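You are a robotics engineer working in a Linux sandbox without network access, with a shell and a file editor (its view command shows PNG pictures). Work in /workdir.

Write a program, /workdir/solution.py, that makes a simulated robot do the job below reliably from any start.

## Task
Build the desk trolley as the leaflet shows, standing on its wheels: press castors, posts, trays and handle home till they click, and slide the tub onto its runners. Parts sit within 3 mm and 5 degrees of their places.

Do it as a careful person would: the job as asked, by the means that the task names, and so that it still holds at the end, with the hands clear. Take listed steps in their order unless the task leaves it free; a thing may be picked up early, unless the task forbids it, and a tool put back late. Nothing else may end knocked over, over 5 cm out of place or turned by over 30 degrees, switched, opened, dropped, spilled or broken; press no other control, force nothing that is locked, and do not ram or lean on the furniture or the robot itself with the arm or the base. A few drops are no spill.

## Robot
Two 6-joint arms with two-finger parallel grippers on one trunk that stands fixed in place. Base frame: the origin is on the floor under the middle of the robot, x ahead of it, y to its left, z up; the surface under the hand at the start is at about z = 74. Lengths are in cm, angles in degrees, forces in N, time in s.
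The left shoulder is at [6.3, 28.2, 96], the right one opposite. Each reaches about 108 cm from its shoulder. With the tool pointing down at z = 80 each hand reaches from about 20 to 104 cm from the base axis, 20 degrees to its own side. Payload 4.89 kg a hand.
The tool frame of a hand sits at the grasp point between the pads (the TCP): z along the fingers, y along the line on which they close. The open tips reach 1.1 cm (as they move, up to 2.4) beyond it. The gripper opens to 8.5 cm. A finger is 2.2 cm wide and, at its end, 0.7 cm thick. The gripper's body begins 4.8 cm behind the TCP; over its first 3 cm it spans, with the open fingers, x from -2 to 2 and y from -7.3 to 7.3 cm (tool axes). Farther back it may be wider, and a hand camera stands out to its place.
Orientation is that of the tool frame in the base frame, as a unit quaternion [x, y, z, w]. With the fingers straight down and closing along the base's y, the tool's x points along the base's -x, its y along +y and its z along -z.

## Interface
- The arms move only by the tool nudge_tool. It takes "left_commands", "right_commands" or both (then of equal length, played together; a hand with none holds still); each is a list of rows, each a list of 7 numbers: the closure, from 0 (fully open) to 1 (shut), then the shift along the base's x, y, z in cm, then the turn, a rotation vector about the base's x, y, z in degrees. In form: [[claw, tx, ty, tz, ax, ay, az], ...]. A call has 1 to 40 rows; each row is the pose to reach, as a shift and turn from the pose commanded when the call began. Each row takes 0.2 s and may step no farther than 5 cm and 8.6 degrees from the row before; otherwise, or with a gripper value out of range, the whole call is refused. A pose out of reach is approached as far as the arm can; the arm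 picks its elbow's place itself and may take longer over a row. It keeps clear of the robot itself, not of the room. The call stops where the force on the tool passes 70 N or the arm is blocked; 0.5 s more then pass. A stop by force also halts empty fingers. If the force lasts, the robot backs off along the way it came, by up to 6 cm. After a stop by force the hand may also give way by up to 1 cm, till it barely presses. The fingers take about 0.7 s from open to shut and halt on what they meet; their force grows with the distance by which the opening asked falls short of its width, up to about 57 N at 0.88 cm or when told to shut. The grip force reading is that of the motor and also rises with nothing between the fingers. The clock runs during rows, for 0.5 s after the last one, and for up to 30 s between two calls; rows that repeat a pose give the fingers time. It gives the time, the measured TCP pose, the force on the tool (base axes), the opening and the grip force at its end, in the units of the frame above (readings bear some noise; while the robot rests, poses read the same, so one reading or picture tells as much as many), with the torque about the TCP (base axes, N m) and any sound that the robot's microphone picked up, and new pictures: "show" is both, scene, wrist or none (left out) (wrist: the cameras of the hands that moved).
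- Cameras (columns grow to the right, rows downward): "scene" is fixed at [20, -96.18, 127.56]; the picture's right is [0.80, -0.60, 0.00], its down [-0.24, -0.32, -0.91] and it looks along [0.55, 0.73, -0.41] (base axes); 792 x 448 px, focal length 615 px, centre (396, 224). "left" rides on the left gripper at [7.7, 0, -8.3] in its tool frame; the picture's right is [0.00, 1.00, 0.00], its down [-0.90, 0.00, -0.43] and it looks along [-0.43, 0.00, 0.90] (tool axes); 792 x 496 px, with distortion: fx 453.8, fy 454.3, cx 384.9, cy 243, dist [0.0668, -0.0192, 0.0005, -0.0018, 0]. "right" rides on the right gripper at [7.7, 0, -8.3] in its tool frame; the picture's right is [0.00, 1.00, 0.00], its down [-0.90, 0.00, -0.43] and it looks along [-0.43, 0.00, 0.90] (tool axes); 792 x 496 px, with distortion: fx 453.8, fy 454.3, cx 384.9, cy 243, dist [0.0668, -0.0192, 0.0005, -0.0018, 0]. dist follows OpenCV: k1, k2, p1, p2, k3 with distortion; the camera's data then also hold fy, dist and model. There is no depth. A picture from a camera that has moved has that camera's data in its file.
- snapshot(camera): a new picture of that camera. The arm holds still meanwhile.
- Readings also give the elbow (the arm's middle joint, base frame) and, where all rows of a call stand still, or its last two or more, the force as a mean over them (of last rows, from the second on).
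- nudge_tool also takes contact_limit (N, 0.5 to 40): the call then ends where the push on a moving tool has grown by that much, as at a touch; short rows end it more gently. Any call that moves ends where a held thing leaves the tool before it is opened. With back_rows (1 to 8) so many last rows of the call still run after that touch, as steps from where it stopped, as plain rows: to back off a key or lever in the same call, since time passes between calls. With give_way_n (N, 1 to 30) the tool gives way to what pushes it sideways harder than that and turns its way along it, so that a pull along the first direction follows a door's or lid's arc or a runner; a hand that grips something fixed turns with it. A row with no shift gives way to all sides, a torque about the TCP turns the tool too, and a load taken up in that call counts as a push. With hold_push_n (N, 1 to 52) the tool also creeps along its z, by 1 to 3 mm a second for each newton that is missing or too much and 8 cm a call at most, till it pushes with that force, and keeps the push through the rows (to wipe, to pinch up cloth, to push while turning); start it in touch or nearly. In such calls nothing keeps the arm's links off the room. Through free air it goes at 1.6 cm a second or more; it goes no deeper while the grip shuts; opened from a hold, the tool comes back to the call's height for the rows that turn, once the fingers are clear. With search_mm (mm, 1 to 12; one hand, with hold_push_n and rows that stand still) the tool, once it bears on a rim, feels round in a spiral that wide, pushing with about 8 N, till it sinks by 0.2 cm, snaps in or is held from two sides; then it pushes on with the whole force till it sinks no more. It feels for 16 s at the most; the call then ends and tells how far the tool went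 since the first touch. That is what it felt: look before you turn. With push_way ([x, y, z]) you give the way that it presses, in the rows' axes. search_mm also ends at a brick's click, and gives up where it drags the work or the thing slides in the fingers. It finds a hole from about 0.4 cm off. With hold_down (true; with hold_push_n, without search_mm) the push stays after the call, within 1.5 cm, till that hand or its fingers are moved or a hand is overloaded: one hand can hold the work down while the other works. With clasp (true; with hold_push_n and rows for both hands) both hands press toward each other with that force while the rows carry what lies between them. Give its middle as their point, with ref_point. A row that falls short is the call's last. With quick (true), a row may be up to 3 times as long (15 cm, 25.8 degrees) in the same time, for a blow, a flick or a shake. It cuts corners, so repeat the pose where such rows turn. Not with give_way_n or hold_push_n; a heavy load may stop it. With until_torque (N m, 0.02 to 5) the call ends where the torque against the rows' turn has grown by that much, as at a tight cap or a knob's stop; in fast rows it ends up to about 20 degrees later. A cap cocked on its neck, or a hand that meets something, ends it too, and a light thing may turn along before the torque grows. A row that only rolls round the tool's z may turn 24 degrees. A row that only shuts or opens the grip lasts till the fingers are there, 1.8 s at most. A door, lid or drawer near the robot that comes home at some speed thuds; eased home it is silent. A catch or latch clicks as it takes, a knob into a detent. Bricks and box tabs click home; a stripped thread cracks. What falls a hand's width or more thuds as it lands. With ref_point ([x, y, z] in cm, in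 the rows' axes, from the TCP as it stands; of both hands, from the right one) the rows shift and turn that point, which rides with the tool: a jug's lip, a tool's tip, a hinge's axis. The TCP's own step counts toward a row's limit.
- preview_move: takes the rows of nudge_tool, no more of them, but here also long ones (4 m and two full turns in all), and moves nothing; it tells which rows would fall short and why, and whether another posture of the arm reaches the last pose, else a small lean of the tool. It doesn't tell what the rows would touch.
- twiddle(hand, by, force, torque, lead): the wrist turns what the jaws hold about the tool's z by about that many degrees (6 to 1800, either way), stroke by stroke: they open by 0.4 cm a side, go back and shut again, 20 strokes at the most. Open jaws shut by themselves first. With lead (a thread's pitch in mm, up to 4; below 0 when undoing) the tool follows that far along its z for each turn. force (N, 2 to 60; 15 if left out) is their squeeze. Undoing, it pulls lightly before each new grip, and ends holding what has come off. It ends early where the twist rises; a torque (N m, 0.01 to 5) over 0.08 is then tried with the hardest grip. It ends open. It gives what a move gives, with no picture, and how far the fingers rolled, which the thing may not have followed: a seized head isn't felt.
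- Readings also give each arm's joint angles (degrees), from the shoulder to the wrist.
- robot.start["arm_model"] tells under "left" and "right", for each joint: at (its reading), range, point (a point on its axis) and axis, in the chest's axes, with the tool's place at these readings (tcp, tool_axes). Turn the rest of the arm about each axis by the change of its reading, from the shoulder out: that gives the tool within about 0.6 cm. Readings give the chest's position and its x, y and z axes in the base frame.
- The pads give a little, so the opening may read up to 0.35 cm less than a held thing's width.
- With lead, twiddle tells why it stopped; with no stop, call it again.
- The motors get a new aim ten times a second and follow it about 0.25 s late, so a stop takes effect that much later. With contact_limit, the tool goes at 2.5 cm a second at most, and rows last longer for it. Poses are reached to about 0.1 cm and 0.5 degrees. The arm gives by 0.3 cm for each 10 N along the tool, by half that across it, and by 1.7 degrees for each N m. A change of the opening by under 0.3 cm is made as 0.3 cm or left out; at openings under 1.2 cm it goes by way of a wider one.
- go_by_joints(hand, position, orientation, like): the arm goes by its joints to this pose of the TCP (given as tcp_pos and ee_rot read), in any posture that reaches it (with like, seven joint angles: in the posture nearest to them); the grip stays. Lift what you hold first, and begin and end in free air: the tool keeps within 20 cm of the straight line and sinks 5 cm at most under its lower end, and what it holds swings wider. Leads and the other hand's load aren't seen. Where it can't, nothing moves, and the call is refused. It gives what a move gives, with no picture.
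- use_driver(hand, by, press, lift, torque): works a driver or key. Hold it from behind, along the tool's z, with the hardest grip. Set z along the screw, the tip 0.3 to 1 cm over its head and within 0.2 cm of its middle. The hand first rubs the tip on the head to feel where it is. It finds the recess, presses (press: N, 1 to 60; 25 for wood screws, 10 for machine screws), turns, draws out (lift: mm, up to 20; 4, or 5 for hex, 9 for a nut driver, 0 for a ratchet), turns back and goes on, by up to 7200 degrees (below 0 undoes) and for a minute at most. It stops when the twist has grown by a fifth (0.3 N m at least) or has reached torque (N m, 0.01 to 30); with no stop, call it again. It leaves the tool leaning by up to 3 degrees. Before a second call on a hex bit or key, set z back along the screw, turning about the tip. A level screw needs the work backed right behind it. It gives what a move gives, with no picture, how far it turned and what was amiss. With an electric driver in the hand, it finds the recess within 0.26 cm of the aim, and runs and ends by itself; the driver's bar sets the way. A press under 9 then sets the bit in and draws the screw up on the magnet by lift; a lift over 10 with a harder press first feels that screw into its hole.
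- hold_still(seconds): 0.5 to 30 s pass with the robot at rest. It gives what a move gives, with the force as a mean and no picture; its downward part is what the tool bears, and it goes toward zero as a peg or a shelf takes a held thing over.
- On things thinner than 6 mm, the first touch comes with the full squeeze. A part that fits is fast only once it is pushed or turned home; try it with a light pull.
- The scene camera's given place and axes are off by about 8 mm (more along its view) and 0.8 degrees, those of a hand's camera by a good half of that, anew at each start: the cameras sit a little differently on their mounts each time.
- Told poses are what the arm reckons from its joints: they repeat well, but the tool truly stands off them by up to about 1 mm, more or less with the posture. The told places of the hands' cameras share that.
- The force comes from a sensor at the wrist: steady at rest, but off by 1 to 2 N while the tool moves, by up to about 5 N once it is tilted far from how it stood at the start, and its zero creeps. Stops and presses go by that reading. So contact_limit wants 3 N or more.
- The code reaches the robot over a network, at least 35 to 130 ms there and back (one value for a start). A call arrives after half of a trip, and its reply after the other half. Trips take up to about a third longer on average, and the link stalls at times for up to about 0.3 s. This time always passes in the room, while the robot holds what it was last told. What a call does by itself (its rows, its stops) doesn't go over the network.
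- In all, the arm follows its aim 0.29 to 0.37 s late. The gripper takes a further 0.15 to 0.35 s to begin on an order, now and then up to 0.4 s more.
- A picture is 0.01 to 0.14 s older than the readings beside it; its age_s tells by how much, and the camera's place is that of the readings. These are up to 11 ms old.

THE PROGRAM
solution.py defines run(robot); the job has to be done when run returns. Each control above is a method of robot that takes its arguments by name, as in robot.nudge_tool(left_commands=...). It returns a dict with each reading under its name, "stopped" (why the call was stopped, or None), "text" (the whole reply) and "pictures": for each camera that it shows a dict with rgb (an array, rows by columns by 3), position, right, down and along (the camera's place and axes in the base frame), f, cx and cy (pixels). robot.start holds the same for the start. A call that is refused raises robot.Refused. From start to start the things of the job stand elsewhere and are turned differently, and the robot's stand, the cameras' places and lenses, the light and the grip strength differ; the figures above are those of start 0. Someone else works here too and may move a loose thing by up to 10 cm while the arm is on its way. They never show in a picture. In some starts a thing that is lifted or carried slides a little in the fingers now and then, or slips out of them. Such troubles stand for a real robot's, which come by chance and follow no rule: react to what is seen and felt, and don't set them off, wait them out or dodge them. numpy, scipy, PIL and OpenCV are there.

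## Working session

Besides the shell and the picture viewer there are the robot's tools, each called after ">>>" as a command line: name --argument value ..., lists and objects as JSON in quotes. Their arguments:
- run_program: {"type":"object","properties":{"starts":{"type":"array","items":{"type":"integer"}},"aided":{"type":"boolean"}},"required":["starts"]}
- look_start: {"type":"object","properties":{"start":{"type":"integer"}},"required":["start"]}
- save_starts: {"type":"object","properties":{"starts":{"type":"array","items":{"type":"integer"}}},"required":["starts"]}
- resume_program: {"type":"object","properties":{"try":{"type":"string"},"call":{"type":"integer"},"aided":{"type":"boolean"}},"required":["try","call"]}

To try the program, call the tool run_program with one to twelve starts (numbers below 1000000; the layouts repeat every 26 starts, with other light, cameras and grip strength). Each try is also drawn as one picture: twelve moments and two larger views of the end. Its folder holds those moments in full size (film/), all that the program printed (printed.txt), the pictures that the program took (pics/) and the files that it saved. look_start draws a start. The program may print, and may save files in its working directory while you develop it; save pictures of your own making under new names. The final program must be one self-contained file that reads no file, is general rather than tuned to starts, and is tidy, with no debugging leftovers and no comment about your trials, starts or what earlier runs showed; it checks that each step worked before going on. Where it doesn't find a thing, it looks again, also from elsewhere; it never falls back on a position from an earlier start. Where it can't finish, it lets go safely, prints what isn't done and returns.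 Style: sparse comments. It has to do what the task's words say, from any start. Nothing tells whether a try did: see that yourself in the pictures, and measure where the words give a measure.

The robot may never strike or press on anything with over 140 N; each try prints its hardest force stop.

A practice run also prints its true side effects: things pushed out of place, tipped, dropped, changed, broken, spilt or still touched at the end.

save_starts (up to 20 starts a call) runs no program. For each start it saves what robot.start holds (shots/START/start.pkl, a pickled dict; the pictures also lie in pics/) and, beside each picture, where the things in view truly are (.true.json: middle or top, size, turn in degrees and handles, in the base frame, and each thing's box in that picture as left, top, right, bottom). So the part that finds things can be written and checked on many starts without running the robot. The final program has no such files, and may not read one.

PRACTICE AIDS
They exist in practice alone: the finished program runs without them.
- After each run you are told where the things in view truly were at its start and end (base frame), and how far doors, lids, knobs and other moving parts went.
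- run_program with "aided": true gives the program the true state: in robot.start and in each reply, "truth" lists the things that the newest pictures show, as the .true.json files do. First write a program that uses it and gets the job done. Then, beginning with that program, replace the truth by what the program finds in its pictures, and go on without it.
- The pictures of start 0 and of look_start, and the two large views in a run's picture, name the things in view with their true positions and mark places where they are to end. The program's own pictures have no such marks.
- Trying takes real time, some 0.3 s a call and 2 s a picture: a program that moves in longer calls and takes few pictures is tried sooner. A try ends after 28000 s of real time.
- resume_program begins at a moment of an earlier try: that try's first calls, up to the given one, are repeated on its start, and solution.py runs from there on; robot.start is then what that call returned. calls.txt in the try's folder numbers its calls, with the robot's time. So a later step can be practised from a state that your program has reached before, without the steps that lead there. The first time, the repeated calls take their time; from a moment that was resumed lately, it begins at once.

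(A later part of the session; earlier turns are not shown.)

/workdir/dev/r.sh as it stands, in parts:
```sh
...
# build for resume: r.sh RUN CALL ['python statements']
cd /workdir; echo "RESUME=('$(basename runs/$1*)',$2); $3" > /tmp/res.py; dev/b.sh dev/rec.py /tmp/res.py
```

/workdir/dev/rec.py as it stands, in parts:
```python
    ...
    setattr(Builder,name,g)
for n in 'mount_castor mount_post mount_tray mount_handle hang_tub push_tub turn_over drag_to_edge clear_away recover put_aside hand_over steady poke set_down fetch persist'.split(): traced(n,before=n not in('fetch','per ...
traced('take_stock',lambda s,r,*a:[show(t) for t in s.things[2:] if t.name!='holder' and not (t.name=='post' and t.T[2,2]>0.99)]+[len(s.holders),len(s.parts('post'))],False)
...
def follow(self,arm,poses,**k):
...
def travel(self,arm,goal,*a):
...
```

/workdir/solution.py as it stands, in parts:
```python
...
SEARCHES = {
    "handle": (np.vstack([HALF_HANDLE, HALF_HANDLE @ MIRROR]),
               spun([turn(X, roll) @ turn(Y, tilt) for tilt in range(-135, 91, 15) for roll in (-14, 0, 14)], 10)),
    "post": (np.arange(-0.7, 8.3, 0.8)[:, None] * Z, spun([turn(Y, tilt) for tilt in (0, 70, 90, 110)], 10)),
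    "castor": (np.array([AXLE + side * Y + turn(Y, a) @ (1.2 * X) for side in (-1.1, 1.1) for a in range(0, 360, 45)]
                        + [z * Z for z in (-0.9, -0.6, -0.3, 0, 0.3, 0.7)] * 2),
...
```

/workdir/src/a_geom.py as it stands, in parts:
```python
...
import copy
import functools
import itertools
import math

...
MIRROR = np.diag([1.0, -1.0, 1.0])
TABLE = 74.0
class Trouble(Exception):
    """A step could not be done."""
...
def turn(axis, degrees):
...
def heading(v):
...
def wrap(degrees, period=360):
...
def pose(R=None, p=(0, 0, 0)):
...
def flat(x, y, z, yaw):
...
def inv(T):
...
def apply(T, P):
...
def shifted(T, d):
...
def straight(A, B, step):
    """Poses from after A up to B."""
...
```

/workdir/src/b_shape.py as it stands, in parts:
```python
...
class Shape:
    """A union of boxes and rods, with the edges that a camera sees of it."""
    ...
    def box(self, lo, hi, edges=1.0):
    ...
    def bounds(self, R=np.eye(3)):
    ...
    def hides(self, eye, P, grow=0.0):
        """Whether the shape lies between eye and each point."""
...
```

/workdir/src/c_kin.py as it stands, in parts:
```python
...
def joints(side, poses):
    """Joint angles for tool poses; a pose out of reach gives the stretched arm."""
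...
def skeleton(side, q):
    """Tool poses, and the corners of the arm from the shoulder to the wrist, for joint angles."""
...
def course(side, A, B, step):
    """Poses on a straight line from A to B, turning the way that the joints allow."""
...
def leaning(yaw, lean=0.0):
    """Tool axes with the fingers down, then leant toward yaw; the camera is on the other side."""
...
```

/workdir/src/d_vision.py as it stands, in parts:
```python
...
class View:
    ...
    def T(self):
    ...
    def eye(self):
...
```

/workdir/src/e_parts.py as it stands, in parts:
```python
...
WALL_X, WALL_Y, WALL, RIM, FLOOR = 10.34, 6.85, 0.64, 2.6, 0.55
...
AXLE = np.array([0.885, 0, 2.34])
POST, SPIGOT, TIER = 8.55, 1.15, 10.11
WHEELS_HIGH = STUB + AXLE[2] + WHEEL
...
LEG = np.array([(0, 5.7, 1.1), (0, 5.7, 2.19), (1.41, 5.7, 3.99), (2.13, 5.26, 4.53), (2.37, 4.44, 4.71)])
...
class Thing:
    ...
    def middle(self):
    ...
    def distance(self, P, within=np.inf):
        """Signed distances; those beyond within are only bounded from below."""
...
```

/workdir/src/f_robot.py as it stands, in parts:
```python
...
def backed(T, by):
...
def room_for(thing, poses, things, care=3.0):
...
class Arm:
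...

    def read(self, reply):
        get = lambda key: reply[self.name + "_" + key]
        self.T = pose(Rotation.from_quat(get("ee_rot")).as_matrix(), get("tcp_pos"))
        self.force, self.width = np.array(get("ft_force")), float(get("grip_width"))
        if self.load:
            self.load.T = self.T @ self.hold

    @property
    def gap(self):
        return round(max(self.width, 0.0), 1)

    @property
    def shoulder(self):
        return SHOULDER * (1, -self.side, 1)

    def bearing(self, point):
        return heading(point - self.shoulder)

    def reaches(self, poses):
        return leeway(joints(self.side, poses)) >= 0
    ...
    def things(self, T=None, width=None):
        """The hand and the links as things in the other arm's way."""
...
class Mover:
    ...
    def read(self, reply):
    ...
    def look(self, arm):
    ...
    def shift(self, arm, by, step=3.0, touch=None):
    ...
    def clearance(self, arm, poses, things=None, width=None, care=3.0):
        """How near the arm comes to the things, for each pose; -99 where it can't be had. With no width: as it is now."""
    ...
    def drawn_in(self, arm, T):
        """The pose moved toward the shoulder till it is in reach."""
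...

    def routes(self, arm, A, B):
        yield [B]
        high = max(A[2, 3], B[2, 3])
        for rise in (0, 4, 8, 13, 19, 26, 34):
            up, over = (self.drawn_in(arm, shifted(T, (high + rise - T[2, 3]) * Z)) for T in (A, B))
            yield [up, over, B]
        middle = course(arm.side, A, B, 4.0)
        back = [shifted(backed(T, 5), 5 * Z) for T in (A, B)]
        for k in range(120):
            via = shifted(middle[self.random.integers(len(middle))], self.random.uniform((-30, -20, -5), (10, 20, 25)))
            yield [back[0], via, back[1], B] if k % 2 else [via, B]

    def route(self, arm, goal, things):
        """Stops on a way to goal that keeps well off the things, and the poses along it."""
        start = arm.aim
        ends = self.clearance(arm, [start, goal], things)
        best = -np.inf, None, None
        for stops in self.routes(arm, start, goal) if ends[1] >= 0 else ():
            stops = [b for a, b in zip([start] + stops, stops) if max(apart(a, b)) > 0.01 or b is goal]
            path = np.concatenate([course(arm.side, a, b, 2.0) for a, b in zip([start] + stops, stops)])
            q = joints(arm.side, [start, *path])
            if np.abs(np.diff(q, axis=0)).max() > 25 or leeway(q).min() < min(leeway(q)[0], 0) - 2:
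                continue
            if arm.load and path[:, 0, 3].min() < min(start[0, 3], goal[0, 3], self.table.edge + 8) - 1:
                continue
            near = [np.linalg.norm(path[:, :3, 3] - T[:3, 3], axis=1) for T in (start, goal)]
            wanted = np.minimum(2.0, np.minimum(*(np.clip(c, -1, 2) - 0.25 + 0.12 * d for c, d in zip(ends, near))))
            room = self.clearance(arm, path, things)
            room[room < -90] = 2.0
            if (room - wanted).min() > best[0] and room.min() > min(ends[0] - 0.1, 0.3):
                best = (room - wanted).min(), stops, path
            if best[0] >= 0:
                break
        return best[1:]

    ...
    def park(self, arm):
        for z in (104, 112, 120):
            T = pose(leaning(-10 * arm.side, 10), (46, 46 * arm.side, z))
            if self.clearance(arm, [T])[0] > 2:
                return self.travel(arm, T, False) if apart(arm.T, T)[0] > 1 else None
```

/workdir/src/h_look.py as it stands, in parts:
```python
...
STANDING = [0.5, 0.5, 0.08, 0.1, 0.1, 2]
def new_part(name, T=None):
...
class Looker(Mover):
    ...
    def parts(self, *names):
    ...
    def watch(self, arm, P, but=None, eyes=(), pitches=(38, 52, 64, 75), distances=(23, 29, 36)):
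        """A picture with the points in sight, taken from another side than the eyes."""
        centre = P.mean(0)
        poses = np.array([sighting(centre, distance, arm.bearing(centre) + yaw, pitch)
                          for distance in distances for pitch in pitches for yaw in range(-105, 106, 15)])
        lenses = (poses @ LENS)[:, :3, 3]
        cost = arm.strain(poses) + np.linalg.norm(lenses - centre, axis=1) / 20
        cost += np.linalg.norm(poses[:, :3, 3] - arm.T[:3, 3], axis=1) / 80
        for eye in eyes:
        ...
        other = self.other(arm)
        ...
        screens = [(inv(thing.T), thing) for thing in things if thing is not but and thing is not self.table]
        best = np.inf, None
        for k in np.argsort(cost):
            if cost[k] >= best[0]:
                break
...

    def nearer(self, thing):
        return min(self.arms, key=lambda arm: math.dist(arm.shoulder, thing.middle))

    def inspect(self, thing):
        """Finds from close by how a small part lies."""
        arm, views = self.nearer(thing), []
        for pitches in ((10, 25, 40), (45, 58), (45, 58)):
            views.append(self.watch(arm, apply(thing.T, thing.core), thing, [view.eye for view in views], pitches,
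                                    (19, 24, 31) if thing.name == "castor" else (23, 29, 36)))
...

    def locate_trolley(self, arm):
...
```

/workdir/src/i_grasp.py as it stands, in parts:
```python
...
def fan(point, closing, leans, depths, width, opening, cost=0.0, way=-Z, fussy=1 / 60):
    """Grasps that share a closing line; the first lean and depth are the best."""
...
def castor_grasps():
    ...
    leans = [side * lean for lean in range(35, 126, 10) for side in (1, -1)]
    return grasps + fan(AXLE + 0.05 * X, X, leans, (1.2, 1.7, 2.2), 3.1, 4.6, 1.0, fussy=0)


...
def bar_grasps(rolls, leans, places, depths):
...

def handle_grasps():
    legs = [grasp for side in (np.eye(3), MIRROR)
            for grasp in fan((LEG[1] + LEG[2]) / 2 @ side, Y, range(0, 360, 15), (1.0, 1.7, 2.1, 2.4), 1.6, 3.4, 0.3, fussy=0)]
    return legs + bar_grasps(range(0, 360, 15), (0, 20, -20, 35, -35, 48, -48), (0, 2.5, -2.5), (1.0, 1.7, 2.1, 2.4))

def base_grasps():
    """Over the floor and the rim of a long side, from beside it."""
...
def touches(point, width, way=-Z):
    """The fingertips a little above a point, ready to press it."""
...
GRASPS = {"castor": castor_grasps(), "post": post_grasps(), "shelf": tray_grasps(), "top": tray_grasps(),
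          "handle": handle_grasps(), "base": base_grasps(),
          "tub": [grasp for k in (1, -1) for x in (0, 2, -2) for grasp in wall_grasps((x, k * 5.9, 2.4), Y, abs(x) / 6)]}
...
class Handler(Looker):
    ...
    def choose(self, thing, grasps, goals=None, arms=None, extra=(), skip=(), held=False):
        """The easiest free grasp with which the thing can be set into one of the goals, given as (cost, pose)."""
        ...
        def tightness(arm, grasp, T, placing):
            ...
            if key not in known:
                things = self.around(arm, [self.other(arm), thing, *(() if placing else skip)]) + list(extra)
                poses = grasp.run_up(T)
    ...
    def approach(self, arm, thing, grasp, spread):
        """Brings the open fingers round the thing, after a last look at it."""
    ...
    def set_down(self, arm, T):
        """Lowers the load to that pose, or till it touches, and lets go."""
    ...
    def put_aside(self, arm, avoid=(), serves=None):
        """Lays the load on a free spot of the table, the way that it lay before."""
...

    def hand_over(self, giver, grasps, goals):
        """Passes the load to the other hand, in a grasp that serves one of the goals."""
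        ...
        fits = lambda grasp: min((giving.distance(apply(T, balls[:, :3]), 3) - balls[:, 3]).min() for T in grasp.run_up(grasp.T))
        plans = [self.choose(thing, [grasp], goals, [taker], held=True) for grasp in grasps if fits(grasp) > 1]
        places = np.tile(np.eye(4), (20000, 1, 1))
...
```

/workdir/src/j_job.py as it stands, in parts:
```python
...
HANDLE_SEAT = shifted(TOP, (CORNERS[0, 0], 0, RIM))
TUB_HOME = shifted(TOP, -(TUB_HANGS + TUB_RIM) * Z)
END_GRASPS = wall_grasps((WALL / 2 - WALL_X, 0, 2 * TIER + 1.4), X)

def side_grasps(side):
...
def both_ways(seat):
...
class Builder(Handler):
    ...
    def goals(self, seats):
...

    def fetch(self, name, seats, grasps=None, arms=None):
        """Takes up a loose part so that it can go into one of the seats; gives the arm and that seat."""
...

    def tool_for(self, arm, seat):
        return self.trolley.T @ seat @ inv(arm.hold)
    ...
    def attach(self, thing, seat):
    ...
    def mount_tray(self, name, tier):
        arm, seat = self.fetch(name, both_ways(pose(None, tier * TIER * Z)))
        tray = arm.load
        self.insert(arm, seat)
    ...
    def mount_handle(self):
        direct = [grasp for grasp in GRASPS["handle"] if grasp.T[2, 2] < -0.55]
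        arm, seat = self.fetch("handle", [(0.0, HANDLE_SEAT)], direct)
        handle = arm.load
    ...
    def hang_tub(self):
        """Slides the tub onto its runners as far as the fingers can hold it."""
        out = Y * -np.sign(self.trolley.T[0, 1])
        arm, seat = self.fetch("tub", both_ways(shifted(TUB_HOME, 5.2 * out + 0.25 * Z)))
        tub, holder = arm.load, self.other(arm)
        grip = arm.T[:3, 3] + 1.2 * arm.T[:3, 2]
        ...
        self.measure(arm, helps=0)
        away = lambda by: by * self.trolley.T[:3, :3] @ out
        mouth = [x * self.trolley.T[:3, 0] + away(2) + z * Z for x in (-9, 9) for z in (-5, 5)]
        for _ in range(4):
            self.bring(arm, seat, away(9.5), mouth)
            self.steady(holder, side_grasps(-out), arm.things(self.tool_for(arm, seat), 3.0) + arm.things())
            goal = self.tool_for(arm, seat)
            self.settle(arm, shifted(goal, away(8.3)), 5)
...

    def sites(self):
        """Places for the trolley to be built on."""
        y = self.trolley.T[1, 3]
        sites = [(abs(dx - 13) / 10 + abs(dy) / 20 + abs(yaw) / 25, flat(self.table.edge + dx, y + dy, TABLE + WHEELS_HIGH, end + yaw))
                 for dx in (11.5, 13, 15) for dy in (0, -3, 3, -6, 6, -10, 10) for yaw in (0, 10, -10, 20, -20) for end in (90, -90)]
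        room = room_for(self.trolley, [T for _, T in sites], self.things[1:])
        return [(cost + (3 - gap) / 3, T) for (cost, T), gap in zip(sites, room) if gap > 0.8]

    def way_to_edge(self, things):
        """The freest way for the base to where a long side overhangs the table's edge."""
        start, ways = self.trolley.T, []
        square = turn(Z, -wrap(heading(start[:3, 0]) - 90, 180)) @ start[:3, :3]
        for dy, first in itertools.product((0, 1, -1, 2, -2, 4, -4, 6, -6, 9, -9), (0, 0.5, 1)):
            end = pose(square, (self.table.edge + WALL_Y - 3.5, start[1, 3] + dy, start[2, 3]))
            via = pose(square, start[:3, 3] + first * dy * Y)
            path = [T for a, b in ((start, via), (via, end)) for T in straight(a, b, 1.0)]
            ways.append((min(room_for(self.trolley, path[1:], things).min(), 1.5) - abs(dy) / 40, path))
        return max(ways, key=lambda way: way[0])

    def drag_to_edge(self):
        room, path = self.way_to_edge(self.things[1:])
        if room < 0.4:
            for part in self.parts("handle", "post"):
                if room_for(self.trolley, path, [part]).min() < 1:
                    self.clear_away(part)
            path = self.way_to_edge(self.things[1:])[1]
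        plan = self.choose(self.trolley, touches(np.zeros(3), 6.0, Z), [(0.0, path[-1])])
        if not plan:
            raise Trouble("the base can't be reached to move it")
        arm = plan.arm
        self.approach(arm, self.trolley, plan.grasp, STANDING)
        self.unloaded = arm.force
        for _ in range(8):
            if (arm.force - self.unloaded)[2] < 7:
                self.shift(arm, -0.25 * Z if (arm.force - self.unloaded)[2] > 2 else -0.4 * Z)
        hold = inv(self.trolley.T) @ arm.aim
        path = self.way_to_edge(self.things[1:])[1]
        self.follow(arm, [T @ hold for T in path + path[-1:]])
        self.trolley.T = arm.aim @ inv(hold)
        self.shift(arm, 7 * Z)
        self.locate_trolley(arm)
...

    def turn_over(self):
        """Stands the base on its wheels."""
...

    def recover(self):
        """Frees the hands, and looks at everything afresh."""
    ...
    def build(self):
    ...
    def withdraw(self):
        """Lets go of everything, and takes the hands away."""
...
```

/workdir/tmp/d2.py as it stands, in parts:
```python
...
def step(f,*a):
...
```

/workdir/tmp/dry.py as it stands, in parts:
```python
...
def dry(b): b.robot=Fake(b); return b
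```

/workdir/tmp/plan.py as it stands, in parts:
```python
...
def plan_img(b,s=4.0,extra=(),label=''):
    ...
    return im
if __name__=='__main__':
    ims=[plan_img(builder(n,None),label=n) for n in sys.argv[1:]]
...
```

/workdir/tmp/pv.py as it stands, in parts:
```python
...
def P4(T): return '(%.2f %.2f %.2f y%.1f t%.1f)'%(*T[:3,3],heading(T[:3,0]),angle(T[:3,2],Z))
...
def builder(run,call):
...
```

```bash
cd /workdir && cat > dev/ed.py <<'E'
def sub(f,a,b,n=1):
    f=f if '/' in f else __import__('glob').glob(f'/workdir/src/{f}_*.py')[0]
    s=open(f).read(); assert s.count(a)>=1,(f,a); open(f,'w').write(s.replace(a,b) if n==0 else s.replace(a,b,n))
def between(f,a,b,new):
    f=f if '/' in f else __import__('glob').glob(f'/workdir/src/{f}_*.py')[0]
    s=open(f).read(); i=s.index(a); j=s.index(b,i+1); open(f,'w').write(s[:i]+new+s[j:])
E
PYTHONPATH=dev python3 - <<'E'
from ed import *
sub('i',"*(() if placing else skip)]","*skip]")
between('j',"    def fetch(","    def tool_for(",'''    def fetch(self, name, seats, grasps=None):
        """Takes up a loose part so that it can go into one of the seats; gives the arm and that seat."""
        if not self.parts(name):
            raise Trouble(f"no {name} is in view")
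        plan_for = lambda thing, *skip: self.choose(thing, grasps or GRASPS[name], self.goals(seats), skip=skip)
        thing = min(self.parts(name), key=lambda thing: getattr(plan_for(thing), "cost", 100 - bool(self.any_grasp(thing))))
        for _ in range(4):
            self.inspect(thing)
            plan = plan_for(thing)
            if plan:
                self.pick(plan.arm, thing, plan.grasp)
                if plan.grasp.swings:
                    plan.arm.hold, plan.arm.swing = inv(plan.hold), -19.0
                return plan.arm, seats[plan.goal][1]
            plan = self.any_grasp(thing)
            if not plan:
                self.make_room(thing)
                continue
            self.pick(plan.arm, thing, plan.grasp)
            if name == "handle":
                plan = self.hand_over(plan.arm, bar_grasps((0, 20, -20, 35, -35), (0, 20, -20), (0, 1.5, -1.5), (1.0,)), self.goals(seats))
                return plan.arm, seats[plan.goal][1]
            self.put_aside(plan.arm, serves=lambda T: getattr(plan_for(new_part(name, T), thing), "cost", np.inf) < 4)
        raise Trouble(f"the {name} can't be gripped as it has to be")

    def any_grasp(self, thing, skip=()):
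        return self.choose(thing, GRASPS[thing.name], skip=skip)

    def make_room(self, thing):
        """Moves a neighbour that keeps the fingers from the thing."""
        near = [other for other in self.parts() + [self.trolley] * (not self.upright) if other is not thing]
        near = sorted(near, key=lambda other: room_for(thing, [thing.T], [other], 9)[0])[:3]
        for skip in [[other] for other in near] + [near[:2], near]:
            if self.any_grasp(thing, skip):
                for other in skip:
                    if other is self.trolley:
                        return self.drag(self.way_off(thing))
                    if self.any_grasp(other):
                        return self.clear_away(other, Thing("zone", Shape().box(thing.bounds[0] - 3, thing.bounds[1] + 3), thing.T))
        raise Trouble(f"the {thing.name} can't be gripped where it lies")

    def clear_away(self, part, zone):
        self.inspect(part)
        plan = self.any_grasp(part)
        if not plan:
            raise Trouble(f"the {part.name} is in the way")
        self.pick(plan.arm, part, plan.grasp)
        self.put_aside(plan.arm, [zone])

''')
between('j',"    def sites(","    def turn_over(",'''    def sites(self):
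        """Places for the trolley to be built on."""
        y = self.trolley.T[1, 3]
        sites = [(abs(dx - 19) / 5 + abs(dy) / 20 + abs(yaw) / 25, flat(self.table.edge + dx, y + dy, TABLE + WHEELS_HIGH, end + yaw))
                 for dx in (13, 15, 17, 19, 21) for dy in (0, -3, 3, -6, 6, -10, 10) for yaw in (0, 10, -10, 20, -20) for end in (90, -90)]
        room = room_for(self.trolley, [T for _, T in sites], self.things[1:], 4)
        return [(cost + (4 - gap) / 3, T) for (cost, T), gap in zip(sites, room) if gap > 0.8]

    def way_off(self, thing):
        """A short free way for the base that takes it off the thing."""
        start, others, ways = self.trolley.T, self.things[1:], []
        least = min(room_for(self.trolley, [start], others)[0], 0.5) - 0.05
        for far, way in itertools.product((2, 3.5, 5, 7), range(0, 360, 15)):
            path = straight(start, shifted(start, turn(Z, way) @ (far * X)), 1.0)
            if path[-1][0, 3] > self.table.edge + 10 and room_for(self.trolley, path, others, 1).min() > least:
                gaps = [room_for(self.trolley, path[-1:], things, 4)[0] for things in ([thing], self.parts())]
                ways.append((gaps[0] + gaps[1] / 2 - far / 10, path))
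        if not ways:
            raise Trouble("the base is hemmed in")
        return max(ways, key=lambda way: way[0])[1]

    def way_to_edge(self, things):
        """The freest way for the base to where a long side overhangs the table's edge."""
        start, ways = self.trolley.T, []
        square = turn(Z, -wrap(heading(start[:3, 0]) - 90, 180)) @ start[:3, :3]
        for dy, first in itertools.product((0, 1, -1, 2, -2, 4, -4, 6, -6, 9, -9), (0, 0.5, 1)):
            end = pose(square, (self.table.edge + WALL_Y - 3.5, start[1, 3] + dy, start[2, 3]))
            via = pose(square, start[:3, 3] + first * dy * Y)
            path = [T for a, b in ((start, via), (via, end)) for T in straight(a, b, 1.0)]
            ways.append((min(room_for(self.trolley, path[1:], things).min(), 1.5) - abs(dy) / 40, path))
        return max(ways, key=lambda way: way[0])

    def drag(self, path):
        """Moves the upturned base under the open fingertips."""
        plan = self.choose(self.trolley, touches(np.zeros(3), 6.0, Z), [(0.0, path[-1])])
        if not plan:
            raise Trouble("the base can't be reached to move it")
        arm = plan.arm
        self.approach(arm, self.trolley, plan.grasp, STANDING)
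        self.unloaded = arm.force
        for _ in range(8):
            if (arm.force - self.unloaded)[2] < 7:
                self.shift(arm, -0.25 * Z if (arm.force - self.unloaded)[2] > 2 else -0.4 * Z)
        hold = inv(self.trolley.T) @ arm.aim
        self.follow(arm, [shifted(T, (self.trolley.T - T)[2, 3] * Z) @ hold for T in path + path[-1:]])
        self.trolley.T = arm.aim @ inv(hold)
        self.shift(arm, 7 * Z)
        self.locate_trolley(arm)

    def drag_to_edge(self):
        room, path = self.way_to_edge(self.things[1:])
        if room < 0.6:
            path = self.way_to_edge(self.holders)[1]
            y = path[-1][1, 3]
            lane = Thing("lane", Shape().box((self.table.edge, y - 13, TABLE), (self.table.edge + 30, y + 13, TABLE + 9)), np.eye(4))
            for part in self.parts():
                if room_for(self.trolley, path, [part]).min() < 0.8:
                    self.clear_away(part, lane)
        self.drag(path)

''')
sub('h','''        """Finds from close by how a small part lies."""
''','''        """Finds from close by how a small part lies."""
        if thing.name not in SEARCHES or thing.name == "post" and thing.T[2, 2] > 0.99:
            return
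''')
sub('i',"(1.0, 1.7, 2.1, 2.4), 1.6, 3.4, 0.3, fussy=0)]","(1.0, 1.7, 2.1, 2.4), 1.6, 3.4, fussy=0)]")
sub('dev/rec.py',"drag_to_edge clear_away","drag_to_edge drag make_room clear_away")
E
cd tmp; cat > d3.py <<'E'
from dry import *
import traceback
def go(n):
    b=dry(builder(n,None)); out=[]; t0=time.process_time()
    def pick(arm,thing,grasp,_p=b.pick): out.append(arm.name[0].upper()+('x' if thing.name=='castor' and not grasp.swings else '')); _p(arm,thing,grasp)
    b.pick=pick
    for nm,tag in (('make_room','+room'),('drag','+drag'),('put_aside','+put'),('hand_over','+pass'),('clear_away','+clr')):
        def w(*a,_f=getattr(b,nm),_t=tag,**k): out.append(_t+(':'+a[0].name[:3] if _t=='+clr' else '')); return _f(*a,**k)
        setattr(b,nm,w)
    def persist(step,*a):
        t=time.process_time(); out.append(' '+step.__name__.replace('mount_','')[:2])
        if os.environ.get('QUICK') and step.__name__=='mount_post': b.attach(b.parts('post')[0],flat(*a[0][:2],a[1]*TIER+RIM,0)); out.pop(); return
        try: step(*a)
        except Trouble as e:
            out.append(f'[!{e}]'); cv2.imwrite(f'/workdir/tmp/fail_{n}.png',__import__('plan').plan_img(b,label=n))
            for arm in b.arms: arm.grasp=arm.load=None
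            raise
        if time.process_time()-t>6: out.append('(%.0fs)'%(time.process_time()-t))
        if step.__name__=='turn_over': out.append('<%.0f,%.0f,%.0f>'%(b.trolley.T[0,3]-b.table.edge,b.trolley.T[1,3],heading(b.trolley.T[:3,0])))
    b.persist=persist; b.calibrate=lambda: None
    try: b.build(); b.withdraw()
    except Trouble: pass
    except Exception: out.append(traceback.format_exc()[-500:])
    print(n,''.join(out),b.robot.calls,'%.0fs'%(time.process_time()-t0),flush=True)
if __name__=='__main__':
    import multiprocessing as mp
    mp.Pool(2).map(go,sys.argv[1:] or sorted([f[:-4] for f in os.listdir('states')],key=int),1)
E
time OMP_NUM_THREADS=1 QUICK=1 timeout 570 python3 d3.py
```

```text
1  caR caR caR caR tu+dragL<13,-11,-90> trL trR haL+pass haR pu 299 15s
0  caR caR caR caR tu+dragL<13,-12,-90> trL trR haL haR pu 294 16s
3  caR caR caL caLx tu+dragL<13,-6,-90> trL trR haL+pass[!there is no room to pass the handle on] 213 16s
2  caR caR caR ca+room+clr:topR+putR tu+dragL<13,-23,-90> trL trR haL haR[!the trolley can't be held] 281 19s
4  caL caR caR caR tu+dragL<13,-2,-90> trL trR haL haR pu 292 14s
5  caR caR caR caRx tu+dragL<13,-8,-90> trL trR haL+pass haR pu 304 16s
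6  caR caR caR ca+room+dragR tu+clr:hanL+put[!there is no free spot for the handle] 125 6s
7  caR caR caRx ca+room+dragLx tu+dragL<13,-6,-90> trL trR haL+pass haR pu 328 21s
8  caR caR ca+room+dragR ca+room+clr:tubR+putR tu+dragL<13,-21,-90> trL trR haR haR pu 330 21s
9  caL caL caRx ca+room+clr:topR+putRx+putRx tu+clr:hanL+put+dragL<13,-6,-90> trL trR haL+pass[!there is no room to pass the handle on] 266 16s
10  caR caR caR ca+room+dragRx tu+dragL<13,-5,-90> trL trR haL haR pu 315 17s
11  caR caR caR caR tu+clr:hanL+put+dragL<13,-6,-90> trL trR haL+pass[!there is no room to pass the handle on] 229 7s
12  caR caR caL caRx tu+dragL<13,-7,-90> trL trR haL haR pu 294 15s
13  caR caR caR caR tu+dragL<13,-17,-90> trL trR haL haR pu 299 12s
14  caR caR caRx ca+room+dragRx tu+dragL<13,-15,-90> trL trR ha+room[!the handle can't be gripped where it lies] 217 15s
15  caR caR caRx ca+room+dragR tu+dragL<13,-14,-90> trL trR haL+pass haR pu 319 18s
16  caR caR caR caR tu+dragL<13,-12,-90> trL trR haL haR pu 298 10s
17  caR caR caR caRx tu+dragL<13,-2,-90> trL trR haL+pass haR pu 294 15s
18  caR caR caR caR tu+dragL<13,-12,-90> trL trR haL+pass haR pu 307 14s
20  caR caR caR caR tu+dragL<13,-12,-90> trL trR haL+pass[!there is no room to pass the handle on] 212 7s
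19  caR caR caRx caRx+putRx tu+dragL<13,-11,-90> trL trR haL+pass haR pu 315 13s
21  caR caR caRx+putRx caR tu+dragL<13,-22,-90> trR trR haL+pass[!there is no room to pass the handle on] 236 16s
22  caR caR caL caR tu+dragL<13,-17,-90> trL trR haL haR pu 299 19s
23  caR caR caR caRx tu+dragL<13,-21,-90> trL trR ha+room[!the handle can't be gripped where it lies] 210 17s
25  caR caR caRx ca[!no castor is in view] 70 3s
24  caR(6s) caRx ca+room+drag+room+drag+room+drag+room+drag[!the castor can't be gripped as it has to be] 128 35s
real	3m30.216s
user	6m34.410s
sys	0m0.806s
```

```bash
cd /workdir/tmp && cat > d6.py <<'E'
from dry import *
import itertools
def upto(n,name):
    b=dry(builder(n,None))
    class Stop(Exception): pass
    def persist(step,*a):
        if step.__name__==name: raise Stop
        if step.__name__=='mount_post': return b.attach(b.parts('post')[0],flat(*a[0][:2],a[1]*TIER+RIM,0))
        step(*a)
    b.persist=persist; b.calibrate=lambda: None
    try: b.build()
    except Stop: return b
if __name__=='__main__':
  for n in sys.argv[1:]:
    b=upto(n,'mount_handle'); h=b.parts('handle')[0]; print(n,P4(h.T),P4(b.trolley.T),P4(b.leaflet.T))
    p=b.any_grasp(h)
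    if p: print('  grasp',p.arm.name,round(p.cost,2),p.grasp.T[:3,3].round(1),'z',p.grasp.T[:3,2].round(2),'y',p.grasp.T[:3,1].round(2))
    else:
        for nm,skip in (('trolley',[b.trolley]),('leaflet',[b.leaflet]),('both',[b.trolley,b.leaflet])):
            p=b.any_grasp(h,skip); print('  without',nm,p and (p.arm.name,round(p.cost,2),P4(h.T@p.grasp.T)))
E
OMP_NUM_THREADS=1 python3 d6.py 3 9 11 20 21 14 23 1 17
```

```text
3 (97.78 0.40 76.59 y163.4 t134.0) (72.40 -6.38 79.08 y-90.0 t0.0) (103.80 -7.60 74.00 y0.0 t28.0)
  grasp left 1.3 [4.3 0.8 3.6] z [-0.81 -0.34  0.47] y [-0.5   0.   -0.87]
9 (87.24 7.85 75.21 y48.7 t100.5) (67.60 -6.49 79.08 y-90.0 t0.0) (101.84 -11.22 74.00 y4.0 t28.0)
  grasp left 0.01 [3.3 0.  4.5] z [-0.97  0.    0.26] y [-0.26  0.   -0.97]
11 (92.14 48.81 76.42 y-99.7 t124.2) (77.60 -6.49 79.08 y-90.0 t0.0) (110.31 -5.38 74.00 y-4.0 t28.0)
  grasp left 0.29 [3.8 0.  3.9] z [-0.87  0.    0.5 ] y [-0.5   0.   -0.87]
20 (83.87 14.10 76.49 y-56.0 t132.6) (67.20 -11.54 79.08 y-90.0 t0.0) (103.13 -10.47 74.00 y0.0 t28.0)
  grasp left 0.44 [3.9 0.  3.2] z [-0.71  0.    0.71] y [-0.71  0.   -0.71]
21 (86.72 -8.37 75.34 y96.4 t48.6) (77.20 -22.49 79.08 y-90.0 t0.0) (112.23 -15.07 74.00 y-4.0 t28.0)
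  grasp left 0.41 [1.7 0.3 5.4] z [ 0.66 -0.34 -0.66] y [0.71 0.   0.71]
14 (98.10 -16.07 76.37 y3.0 t133.1) (77.20 -15.09 79.08 y90.0 t0.0) (110.23 -17.28 74.00 y-4.0 t28.0)
  without trolley ('right', np.float64(0.64), '(100.43 -21.65 77.08 y-177.1 t163.1)')
  without leaflet None
  without both ('right', np.float64(0.64), '(100.43 -21.65 77.08 y-177.1 t163.1)')
23 (103.03 -14.34 76.62 y-150.5 t132.9) (77.60 -21.45 79.08 y-90.0 t0.0) (111.43 -12.61 74.00 y2.0 t28.0)
  without trolley ('right', np.float64(0.62), '(98.21 -17.06 77.20 y119.4 t167.1)')
  without leaflet None
  without both ('right', np.float64(0.62), '(98.21 -17.06 77.20 y119.4 t167.1)')
1 (101.82 -0.40 76.59 y175.7 t134.2) (77.60 -11.45 79.08 y-90.0 t0.0) (107.42 -8.72 74.00 y2.0 t28.0)
  grasp left 1.82 [4.3 3.3 3.6] z [-0.81 -0.34  0.47] y [-0.5   0.   -0.87]
17 (99.35 10.59 76.52 y-22.6 t133.1) (77.60 -1.55 79.08 y-90.0 t0.0) (111.43 0.53 74.00 y-4.0 t28.0)
  grasp left 0.84 [ 1.3 -5.7  0.8] z [-0.26  0.    0.97] y [ 0. -1.  0.]
```

```bash
cd /workdir && PYTHONPATH=dev python3 - <<'E'
from ed import *
between('i',"def handle_grasps():","def base_grasps():",'''def leg_grasps():
    """By one leg of the handle, which leaves its bar to the other hand."""
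    return [grasp for side in (np.eye(3), MIRROR) for spot, width in ((LEG[0] - 0.6 * Z, 2.02), ((LEG[1] + LEG[2]) / 2, 1.6))
            for grasp in fan(spot @ side, Y, range(0, 360, 15), (1.0, 1.4, 1.7, 2.1), width, 3.4, 2 - width, fussy=0)]


''')
sub('i','"handle": handle_grasps()','"handle": leg_grasps()')
sub('j','''END_GRASPS =''','''BAR_GRASPS = bar_grasps((0, 15, -15, 30, -30, 45, -45), (0, 20, -20, 35, -35), (0, 1.5, -1.5), (1.0, 1.7))
END_GRASPS =''')
sub('j','''        direct = [grasp for grasp in GRASPS["handle"] if grasp.T[2, 2] < -0.55]
''','')
sub('j','[(0.0, HANDLE_SEAT)], direct)','[(0.0, HANDLE_SEAT)], BAR_GRASPS)')
sub('j','bar_grasps((0, 20, -20, 35, -35), (0, 20, -20), (0, 1.5, -1.5), (1.0,)), self.goals','grasps, self.goals')
sub('j','''        return self.choose(thing, GRASPS[thing.name], skip=skip)
''','''        """A grasp with which the thing can also be put down again."""
        apron = Thing("apron", Shape().box((self.table.edge - 8, -99, TABLE - 1), (self.table.edge, 99, TABLE), 0), np.eye(4))
        return self.choose(thing, GRASPS[thing.name], extra=[apron], skip=skip)
''')
between('j',"    def drag_to_edge(","    def turn_over(",'''    def drag_to_edge(self):
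        """Clears the base's way, and what the trolley is going to stand in front of, and drags it."""
        path = self.way_to_edge(self.holders + self.parts("shelf", "top", "tub"))[1]
        y = path[-1][1, 3]
        lane = Thing("lane", Shape().box((self.table.edge, y - 13, TABLE), (self.table.edge + 60, y + 13, TABLE + 9)), np.eye(4))
        for part in self.parts():
            if room_for(self.trolley, path, [part]).min() < 0.8 or lane.distance(part.middle[None])[0] < 0:
                self.clear_away(part, lane)
        self.drag(self.way_to_edge(self.things[1:])[1])

''')
sub('j','''abs(dx - 19) / 5''','''abs(dx - 15) / 5''')
sub('j','''(13, 15, 17, 19, 21)''','''(12, 13, 14, 15)''')
sub('i',"for grasp in grasps if fits(grasp) > 1]","for grasp in grasps if grasp.cost < 0.4 and fits(grasp) > 1]")
E
cd tmp; time OMP_NUM_THREADS=1 QUICK=1 timeout 570 python3 d3.py 1 2 3 5 6 7 9 11 14 15 17 18 19 20 21 23
```

```text
1  caR caR caR caR tu+clr:hanR+put+dragL<12,-11,-90> trL trR haL+pass haR pu 320 15s
2  caR caR caR ca+room+clr:topR+putR tu+dragL<12,-23,-90> trL trR haL+pass haR pu 325 20s
5  caR caR caR caRx tu+clr:hanL+put+dragL<12,-7,-90> trL trR haL+pass haR pu 321 16s
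3  caR caR caL caLx tu+clr:hanR+put+dragL<12,-6,-90> trL trR haR+pass haR pu 328 21s
6  caR caR caR ca+room+dragR tu+clr:hanL+put+dragL<12,-8,-90> trL trR haL+pass haR pu 341 17s
7  caR caR caRx ca+room+dragLx tu+dragL<12,-6,-90> trL trR haL+pass haR pu 330 24s
11  caR caR caR caR tu+clr:hanL+put+dragL<12,-6,-90> trL trR haL+pass[!there is no free way for the arm] 245 12s
9  caL caL caRx ca+room+clr:topR+putRx+putRx(8s) tu+clr:hanL+put+dragL<12,-6,-90> trL trR haL+pass haR pu 355 28s
14  caR caR caRx ca+room+dragRx tu+clr:hanR+put+dragL<12,-15,-90> trL trR[!there is no free way for the arm] 211 13s
15  caR caR caRx ca+room+dragR tu+clr:hanL+put+dragL<12,-13,-90> trL trR haL+pass haR pu 339 20s
17  caR caR caR caRx tu+clr:hanL+put+dragL<12,-2,-90> trL trR haL+pass haR pu 312 19s
18  caR caR caR caR tu+clr:hanR+put+dragL<12,-12,-90> trL trR haR+pass haR pu 324 19s
19  caR caR caRx caRx+putRx tu+dragL<12,-11,-90> trL trR haL+pass haR pu 315 18s
20  caR caR caR caR tu+dragL<12,-12,-90> trL trR haL+pass haR pu 299 12s
21  caR caR caRx+putRx(6s) caR tu+clr:hanL+put+dragL<12,-21,-90> trR trR haL haR pu 333 20s
23  caR caR caR caRx tu+clr:hanR+put+dragL<12,-21,-90> trL trR haR+pass haR pu 332 15s
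real	2m29.597s
user	4m49.233s
sys	0m0.588s
```

```bash
cd /workdir && PYTHONPATH=dev python3 - <<'E'
from ed import *
between('j',"    def sites(","    def way_off(",'''    def sites(self, depths):
        """Places for the trolley to stand on, so far from the table's edge; the first depth is the best."""
        y = self.trolley.T[1, 3]
        sites = [(abs(dx - depths[0]) / 5 + abs(dy) / 20 + abs(yaw) / 25, flat(self.table.edge + dx, y + dy, TABLE + WHEELS_HIGH, end + yaw))
                 for dx in depths for dy in (0, -3, 3, -6, 6, -10, 10) for yaw in (0, 10, -10, 20, -20) for end in (90, -90)]
        room = room_for(self.trolley, [T for _, T in sites], self.things[1:], 4)
        return [(cost + (4 - gap) / 3, T) for (cost, T), gap in zip(sites, room) if gap > 0.8]

''')
between('j',"    def turn_over(","    def recover(",'''    def carry_base(self, grasps, depths):
        sites = self.sites(depths)
        plan = sites and self.choose(self.trolley, grasps, sites)
        if plan:
            self.pick(plan.arm, self.trolley, plan.grasp)
            self.set_down(plan.arm, sites[plan.goal][1])
            self.locate_trolley(plan.arm)
        return plan

    def turn_over(self):
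        """Stands the base on its wheels, well back from the table's edge."""
        for _ in range(4):
            if not self.upright and not self.carry_base(GRASPS["base"], (13, 12, 11)):
                self.drag_to_edge()
        if not self.upright:
            raise Trouble("the base can't be turned over")
        if self.trolley.T[0, 3] < self.table.edge + 15:
            self.carry_base(GRASPS["shelf"], (19, 17, 21))

''')
sub('dev/rec.py',"drag_to_edge drag","carry_base drag_to_edge drag")
E
cd tmp; python3 - <<'E'
s=open('d3.py').read()
s=s.replace("    def persist(step,*a):","""    def travel(arm,goal,*a,_t=b.travel):
        A=arm.aim
        try: _t(arm,goal,*a)
        except Trouble: out.append(f'\\n   travel {arm.name} {arm.load and arm.load.name} {P4(A)} -> {P4(goal)} {b.clearance(arm,[A,goal]).round(2)} q {joints(arm.side,[A,goal]).round(0).tolist()} other {P4(b.other(arm).T)}\\n'); raise
    b.travel=travel
    def persist(step,*a):""")
open('d3.py','w').write(s)
E
time OMP_NUM_THREADS=1 timeout 570 python3 d3.py 11 14 0 4 10 20 22 24
```

```text
11  caR caR caR caR tu+clr:hanL+put+dragLL<19,-6,90> poR poL poL poL trL poR poL poL poL trR haL+pass haR pu 480 19s
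14  caR caR caRx ca+room+dragRx tu+clr:hanR+put+dragLL<19,-15,-90> poR poR poL poL trL poR poR poR poL trR haL+pass haR[!the trolley can't be held] 459 23s
0  caR caR caR caR tu+dragLL<19,-12,90> poR poL poL poL trL poR poL poL poL trR haL haR
   travel left None (48.17 -17.37 102.66 y-162.3 t116.4) -> (84.93 -4.13 107.67 y90.0 t145.0) [3.   1.83] q [[61.0, 37.0, 85.0, 143.0, 151.0, 66.0], [13.0, 57.0, 23.0, 89.0, 56.0, -74.0]] other (57.74 -11.73 100.29 y90.3 t174.1)
[!there is no free way for the arm] 418 19s
4  caL caR caR caR tu+dragLL<19,-2,90> poL poL poL poL trL poL poL poL poL trR haL haR pu 454 22s
20  caR caR caR caR tu+dragLL<19,-12,90> poL poL poL poL trL poR poL poL poL trR haL+pass
   travel left None (50.67 5.82 117.08 y162.1 t125.4) -> (78.63 15.70 112.53 y72.1 t116.4) [3. 3.] q [[30.0, -6.0, 119.0, 167.0, 99.0, 7.0], [-6.0, 48.0, 34.0, 43.0, 35.0, -134.0]] other (72.86 0.69 110.58 y-165.6 t131.6)
[!there is no free way for the arm] 388 14s
10  caR caR caR ca+room+dragRx tu+dragLL<19,-5,90> poR poL poL poL trL poR poL poL poL trR haL haR pu 463 28s
22  caR caR caL caR tu+dragLL<19,-17,90> poR poL poL poL trL poR poL poL poL trR haL haR pu 437 25s
24  caR(6s) caRx ca+room+drag+room+drag+room+drag+room+drag[!the castor can't be gripped as it has to be] 128 39s
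real	1m49.034s
user	3m10.776s
sys	0m0.427s
```

```bash
cd /workdir && PYTHONPATH=dev python3 - <<'E'
from ed import *
sub('i','''    return grasps + fan(AXLE + 0.05 * X, X, leans, (1.2, 1.7, 2.2), 3.1, 4.6, 1.0, fussy=0)
''','''    grasps += fan(AXLE + 0.05 * X, X, leans, (1.2, 1.7, 2.2), 3.1, 4.6, 1.0, fussy=0)
    for z, spin in itertools.product((0, -0.5), (0, 65, 90, 115)):
        grasps += fan(z * Z, turn(Z, spin) @ Y, leans, (1.6, 1.9), 1.45, 2.4, 1.5, fussy=0)
    return grasps
''')
sub('j','''            if self.any_grasp(thing, skip):
''','''            if getattr(self.any_grasp(thing, skip), "cost", np.inf) < 3:
''')
sub('j','''        arm, seat = self.fetch(name, both_ways(pose(None, tier * TIER * Z)))
''','''        seats = both_ways(pose(None, tier * TIER * Z))
        if name == "top":
            seats = [(2.0 * ((self.trolley.T @ seat)[1, 0] > 0), seat) for _, seat in seats]
        arm, seat = self.fetch(name, seats)
''')
between('f',"    def routes(","    def route(",'''    def routes(self, arm, A, B):
        yield [B]
        high = max(A[2, 3], B[2, 3])
        for rise in (0, 4, 8, 13, 19, 26, 34):
            up, over = (self.drawn_in(arm, shifted(T, (high + rise - T[2, 3]) * Z)) for T in (A, B))
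            yield [up, over, B]
        middle = course(arm.side, A, B, 4.0)
        back = [shifted(backed(T, 5), 5 * Z) for T in (A, B)]
        aside = lambda T, far: shifted(T, far * self.random.uniform((-1, -0.4, -0.2), (0.4, 1, 1)) * (1, arm.side, 1))
        for k in range(60):
            via = aside(middle[self.random.integers(len(middle))], 28)
            yield [back[0], via, back[1], B] if k % 2 else [via, B]
        for k in range(120):
            yield [aside(A, 25), *[aside(arm.rest, 12)] * (k % 2), aside(B, 20), B]

''')
sub('f','''    def bearing(self, point):''','''    @property
    def rest(self):
        return pose(leaning(-10 * self.side, 10), (46, 46 * self.side, 104))

    def bearing(self, point):''')
sub('f','''        for z in (104, 112, 120):
            T = pose(leaning(-10 * arm.side, 10), (46, 46 * arm.side, z))
''','''        for up in (0, 8, 16):
            T = shifted(arm.rest, up * Z)
''')
between('h',"        best = np.inf, None\n","    def nearer(",'''        queue = [(cost[k], False, k) for k in np.nonzero(np.isfinite(cost))[0]]
        heapq.heapify(queue)
        tries = 0
        while queue and tries < 6:
            value, judged, k = heapq.heappop(queue)
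            if not judged:
                hidden = np.zeros(len(P), bool)
                for back, thing in screens:
                    eye, Q = apply(back, lenses[k]), apply(back, P)
                    if thing.crate.hides(eye, Q).any():
                        hidden |= thing.shape.hides(eye, Q)
                heapq.heappush(queue, (value + 3 * hidden.mean(), True, k))
            elif self.clearance(arm, poses[[k]], things, care=4)[0] > 3:
                tries += 1
                if self.route(arm, poses[k], things)[0]:
                    self.travel(arm, poses[k])
                    return self.look(arm)
        raise Trouble("there is no free place to look from")

''')
sub('a','import functools\n','import functools\nimport heapq\n')
E
cd tmp; time OMP_NUM_THREADS=1 timeout 578 python3 d3.py
```

```text
1  caR caR caR caR tu+clr:hanR+put+dragLL<19,-11,-90> poR poL poL poL trL poR poL poL poL trR haL+pass haR[!the trolley can't be held] 441 18s
0  caR caR caR caR tu+dragLL<19,-12,90> poR poL poL poL trL poR poL poL poL trR haR haR pu 452 20s
3  caR caR caL caLx tu+clr:hanR+put+dragLL<19,-6,90> poR poL poL poL trL poR poL poL poL trR haR+pass haR pu 493 25s
2  caR caR caR caRx+putR tu+dragLR<19,-23,90> poR poR poR poL trL poR poR poR poL trR haR haR[!the trolley can't be held] 444 28s
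5  caR caR caR caRx tu+clr:hanL+put+dragLL<19,-7,90> poR poL poL poL trL poR poL poL poL trR haL+pass haR pu 468 19s
4  caL caR caR caR tu+dragLL<19,-2,90> poL poL poL poL trL poL poL poL poL trR haL haR pu 451 22s
6  caR caR caR ca+room+dragR tu+clr:hanL+put+dragLL<19,-8,-90> poR poL poL poL trL poR poL poL poL trR haL+pass haR[!the trolley can't be held] 473 20s
7  caR caR caRx ca+room+dragLx(7s) tu+dragLL<19,-6,90> poR poL poL poL trL poR poL poL poL trR haL+pass haR pu 488 38s
8  caR caR ca+room+dragR(7s) ca+room+clr:tubR+putR tu+dragLR<19,-21,90> poR poR poR poL trL poR poR poR poL trR haR haR[!the trolley can't be held] 465 35s
9  caL caL caRx caRx+putRx(9s) tu+clr:hanL+put+dragLL<19,-6,90> poL poL poL poL trL poL poL poL poL trR haL+pass haR pu 513 40s
10  caR caR caR ca+room+dragRx tu+dragLL<19,-5,90> poR poL poL poL trL poR poL poL poL trR haL haR pu 464 26s
11  caR caR caR caR tu+clr:hanL+put+dragLL<19,-6,90> poR poL poL poL trL poR poL poL poL trR haL+pass haR pu 482 17s
12  caR caR caL caRx tu+dragLL<19,-7,90> poR poL poL poL trL poR poL poL poL trR haR haR pu 455 24s
13  caR caR caR caR tu+dragLR<19,-17,90> poR poR poL poL trL poR poR poR poL trR haR haR[!the trolley can't be held] 429 21s
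14  caR caR caRx ca+room+dragRx(6s) tu+clr:hanR+put+dragLL<19,-15,-90> poR poR poL poL trL poR poR poR poL trR haL+pass haR[!the trolley can't be held] 460 31s
15  caR caR caRx ca+room+dragR(8s) tu+clr:hanL+put+dragLL<19,-13,90> poR poL poL poL trL poR poL poL poL trR haL+pass haR pu 502 30s
16  caR caR caR caR tu+dragLL<19,-12,90> poR poL poL poL trL poR poL poL poL trR haL haR pu 447 18s
17  caR caR caR caRx tu+clr:hanL+put+dragLL<19,-2,90> poR poL poL poL trL poL poL poL poL trR haL+pass haR pu 475 23s
18  caR caR caR caR tu+clr:hanR+put+dragLL<19,-12,90> poR poL poL poR trL poR poL poL poL trR haR+pass haR pu 482 19s
20  caR caR caR caR tu+dragLL<19,-12,90> poL poL poL poL trL poR poL poL poL trR haL+pass haR pu 459 17s
19  caR caR caRx caRx+putRx tu+dragLL<19,-11,90> poR poL poL poL trL poR poL poL poL trR haL+pass haR pu 475 29s
21  caR caR caRx+putRx(9s) caR tu+clr:hanL+put+dragLR<19,-21,90> poR poR poR poL trR poR poR poR poL trR haL+pass haR[!the trolley can't be held] 477 30s
22  caR caR caL caR tu+dragLL<19,-17,90> poR poL poL poL trL poR poL poL poL trR haL haR pu 441 19s
23  caR caR caR caRx tu+clr:hanR+put+dragLR<19,-21,90> poR poR poR poL trL poR poR poR poL trR haR+pass[!there is no room to pass the handle on] 397 15s
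25  caR caR caRx ca[!no castor is in view] 71 5s
24  caR(10s) caRx(9s) caLx+putL(14s) caL tu+dragLL<19,1,90> poL poL poL poL trL poL poL poL poL trR haL haR pu 467 48s
real	5m42.635s
user	10m40.901s
sys	0m1.133s
```

```bash
cd /workdir/tmp && cat > d7.py <<'E'
from d6 import *
for n in sys.argv[1:]:
    b=upto(n,'hang_tub'); print(n,P4(b.trolley.T))
    def steady(arm,grasps,avoid):
        o=b.other(arm); print(' other',P4(o.T),joints(o.side,[o.T]).round(0),skeleton(o.side,joints(o.side,[o.T]))[1].round(0).tolist())
        for nm,ex in (('none',[]),('hands',avoid[::2]),('links',avoid[1::2]),('all',avoid)):
            p=b.choose(b.trolley,grasps,arms=[arm],extra=ex); print('  ',nm,p and (round(p.cost,2),P4(b.trolley.T@p.grasp.T)))
        raise Trouble
    b.steady=steady
    try: b.hang_tub()
    except Trouble: pass
E
OMP_NUM_THREADS=1 python3 d7.py 1 13 21
```

```text
1 (83.60 -11.45 79.08 y-90.0 t0.0)
 other (62.94 -11.23 100.29 y-90.3 t174.1) [[ 19.  22.  85. 108.  96. -71.]] [[[2.0, -29.0, 96.0], [17.0, -24.0, 135.0], [21.0, -37.0, 135.0], [56.0, -25.0, 124.0], [52.0, -12.0, 124.0], [62.0, -9.0, 124.0]]]
   none (np.float64(0.32), '(83.24 -1.43 102.77 y-180.0 t170.0)')
   hands (np.float64(0.32), '(83.24 -1.43 102.77 y-180.0 t170.0)')
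   links None
   all None
13 (83.60 -16.51 79.08 y-90.0 t0.0)
 other (62.94 -16.29 100.29 y-90.3 t174.1) [[ 14.  19.  90. 110.  96. -76.]] [[[3.0, -29.0, 96.0], [16.0, -26.0, 136.0], [19.0, -39.0, 136.0], [55.0, -30.0, 124.0], [52.0, -17.0, 124.0], [62.0, -14.0, 124.0]]]
   none (np.float64(0.62), '(82.54 -6.49 102.97 y180.0 t155.0)')
   hands (np.float64(0.84), '(82.74 -6.49 103.05 y-0.0 t160.0)')
   links None
   all None
21 (83.20 -21.49 79.08 y-90.0 t0.0)
 other (62.54 -21.28 100.29 y-90.3 t174.1) [[ 10.  15.  94. 111.  95. -80.]] [[[4.0, -29.0, 96.0], [15.0, -27.0, 137.0], [17.0, -40.0, 137.0], [54.0, -34.0, 124.0], [51.0, -21.0, 124.0], [61.0, -19.0, 124.0]]]
   none (np.float64(0.62), '(82.14 -11.47 102.97 y180.0 t155.0)')
   hands None
   links None
   all None
```

```bash
cd /workdir && PYTHONPATH=dev python3 - <<'E'
from ed import *
sub('j','def fetch(self, name, seats, grasps=None):','def fetch(self, name, seats, grasps=None, avoid=()):')
sub('j','self.goals(seats), skip=skip)','self.goals(seats), None, avoid, skip)')
sub('j','''                plan = self.hand_over(plan.arm, grasps, self.goals(seats))
''','''                if not self.choose(thing, grasps, self.goals(seats), [self.other(plan.arm)], held=True):
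                    plan = self.hand_over(plan.arm, GRASPS[name])
                plan = self.hand_over(plan.arm, grasps, self.goals(seats))
''')
sub('i','def hand_over(self, giver, grasps, goals):','def hand_over(self, giver, grasps, goals=None):')
sub('j','''        arm, seat = self.fetch("tub", both_ways(shifted(TUB_HOME, 5.2 * out + 0.25 * Z)))
''','''        away = lambda by: by * self.trolley.T[:3, :3] @ out
        plan = self.choose(self.trolley, side_grasps(-out), arms=[self.left])
        avoid = self.left.things(self.trolley.T @ plan.grasp.T, 3.0) if plan else []
        avoid += [Thing(thing.name, thing.shape, shifted(thing.T, away(-10))) for thing in avoid]
        arm, seat = self.fetch("tub", both_ways(shifted(TUB_HOME, 5.2 * out + 0.25 * Z)), avoid=avoid)
''')
sub('j','''        away = lambda by: by * self.trolley.T[:3, :3] @ out
        mouth''','''        mouth''')
E
cd tmp; time OMP_NUM_THREADS=1 QUICK=1 timeout 578 python3 d3.py 1 2 6 8 13 14 21 23 0 4
```

```text
1  caR caR caR caR tu+clr:hanR+put+dragLL<19,-11,-90> trL trR haL+pass haR pu 327 13s
2  caR caR caR caRx+putR tu+dragLR<19,-23,90> trL trR haR haR pu 328 24s
6  caR caR caR ca+room+dragR tu+clr:hanL+put+dragLL<19,-8,-90> trL trR haL+pass haR pu 350 17s
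13  caR caR caR caR tu+dragLR<19,-17,90> trL trR haR haR pu 314 20s
8  caR caR ca+room+dragR(7s) ca+room+clr:tubR+putR tu+dragLR<19,-21,90> trL trR haR haR pu 344 33s
14  caR caR caRx ca+room+dragRx(7s) tu+clr:hanR+put+dragLL<19,-15,-90> trL trR haL+pass haR[!the trolley can't be held] 323 26s
21  caR caR caRx+putRx(8s) caR tu+clr:hanL+put+dragLR<19,-21,90> trR trR haL+pass haR pu 360 27s
23  caR caR caR caRx tu+clr:hanR+put+dragLR<19,-21,90> trL trR haR+pass+pass haR pu 354 15s
0  caR caR caR caR tu+dragLL<19,-12,90> trL trR haR haR pu 307 16s
4  caL caR caR caR tu+dragLL<19,-2,90> trL trR haL haR pu 307 16s
real	1m49.121s
user	3m26.547s
sys	0m0.570s
```

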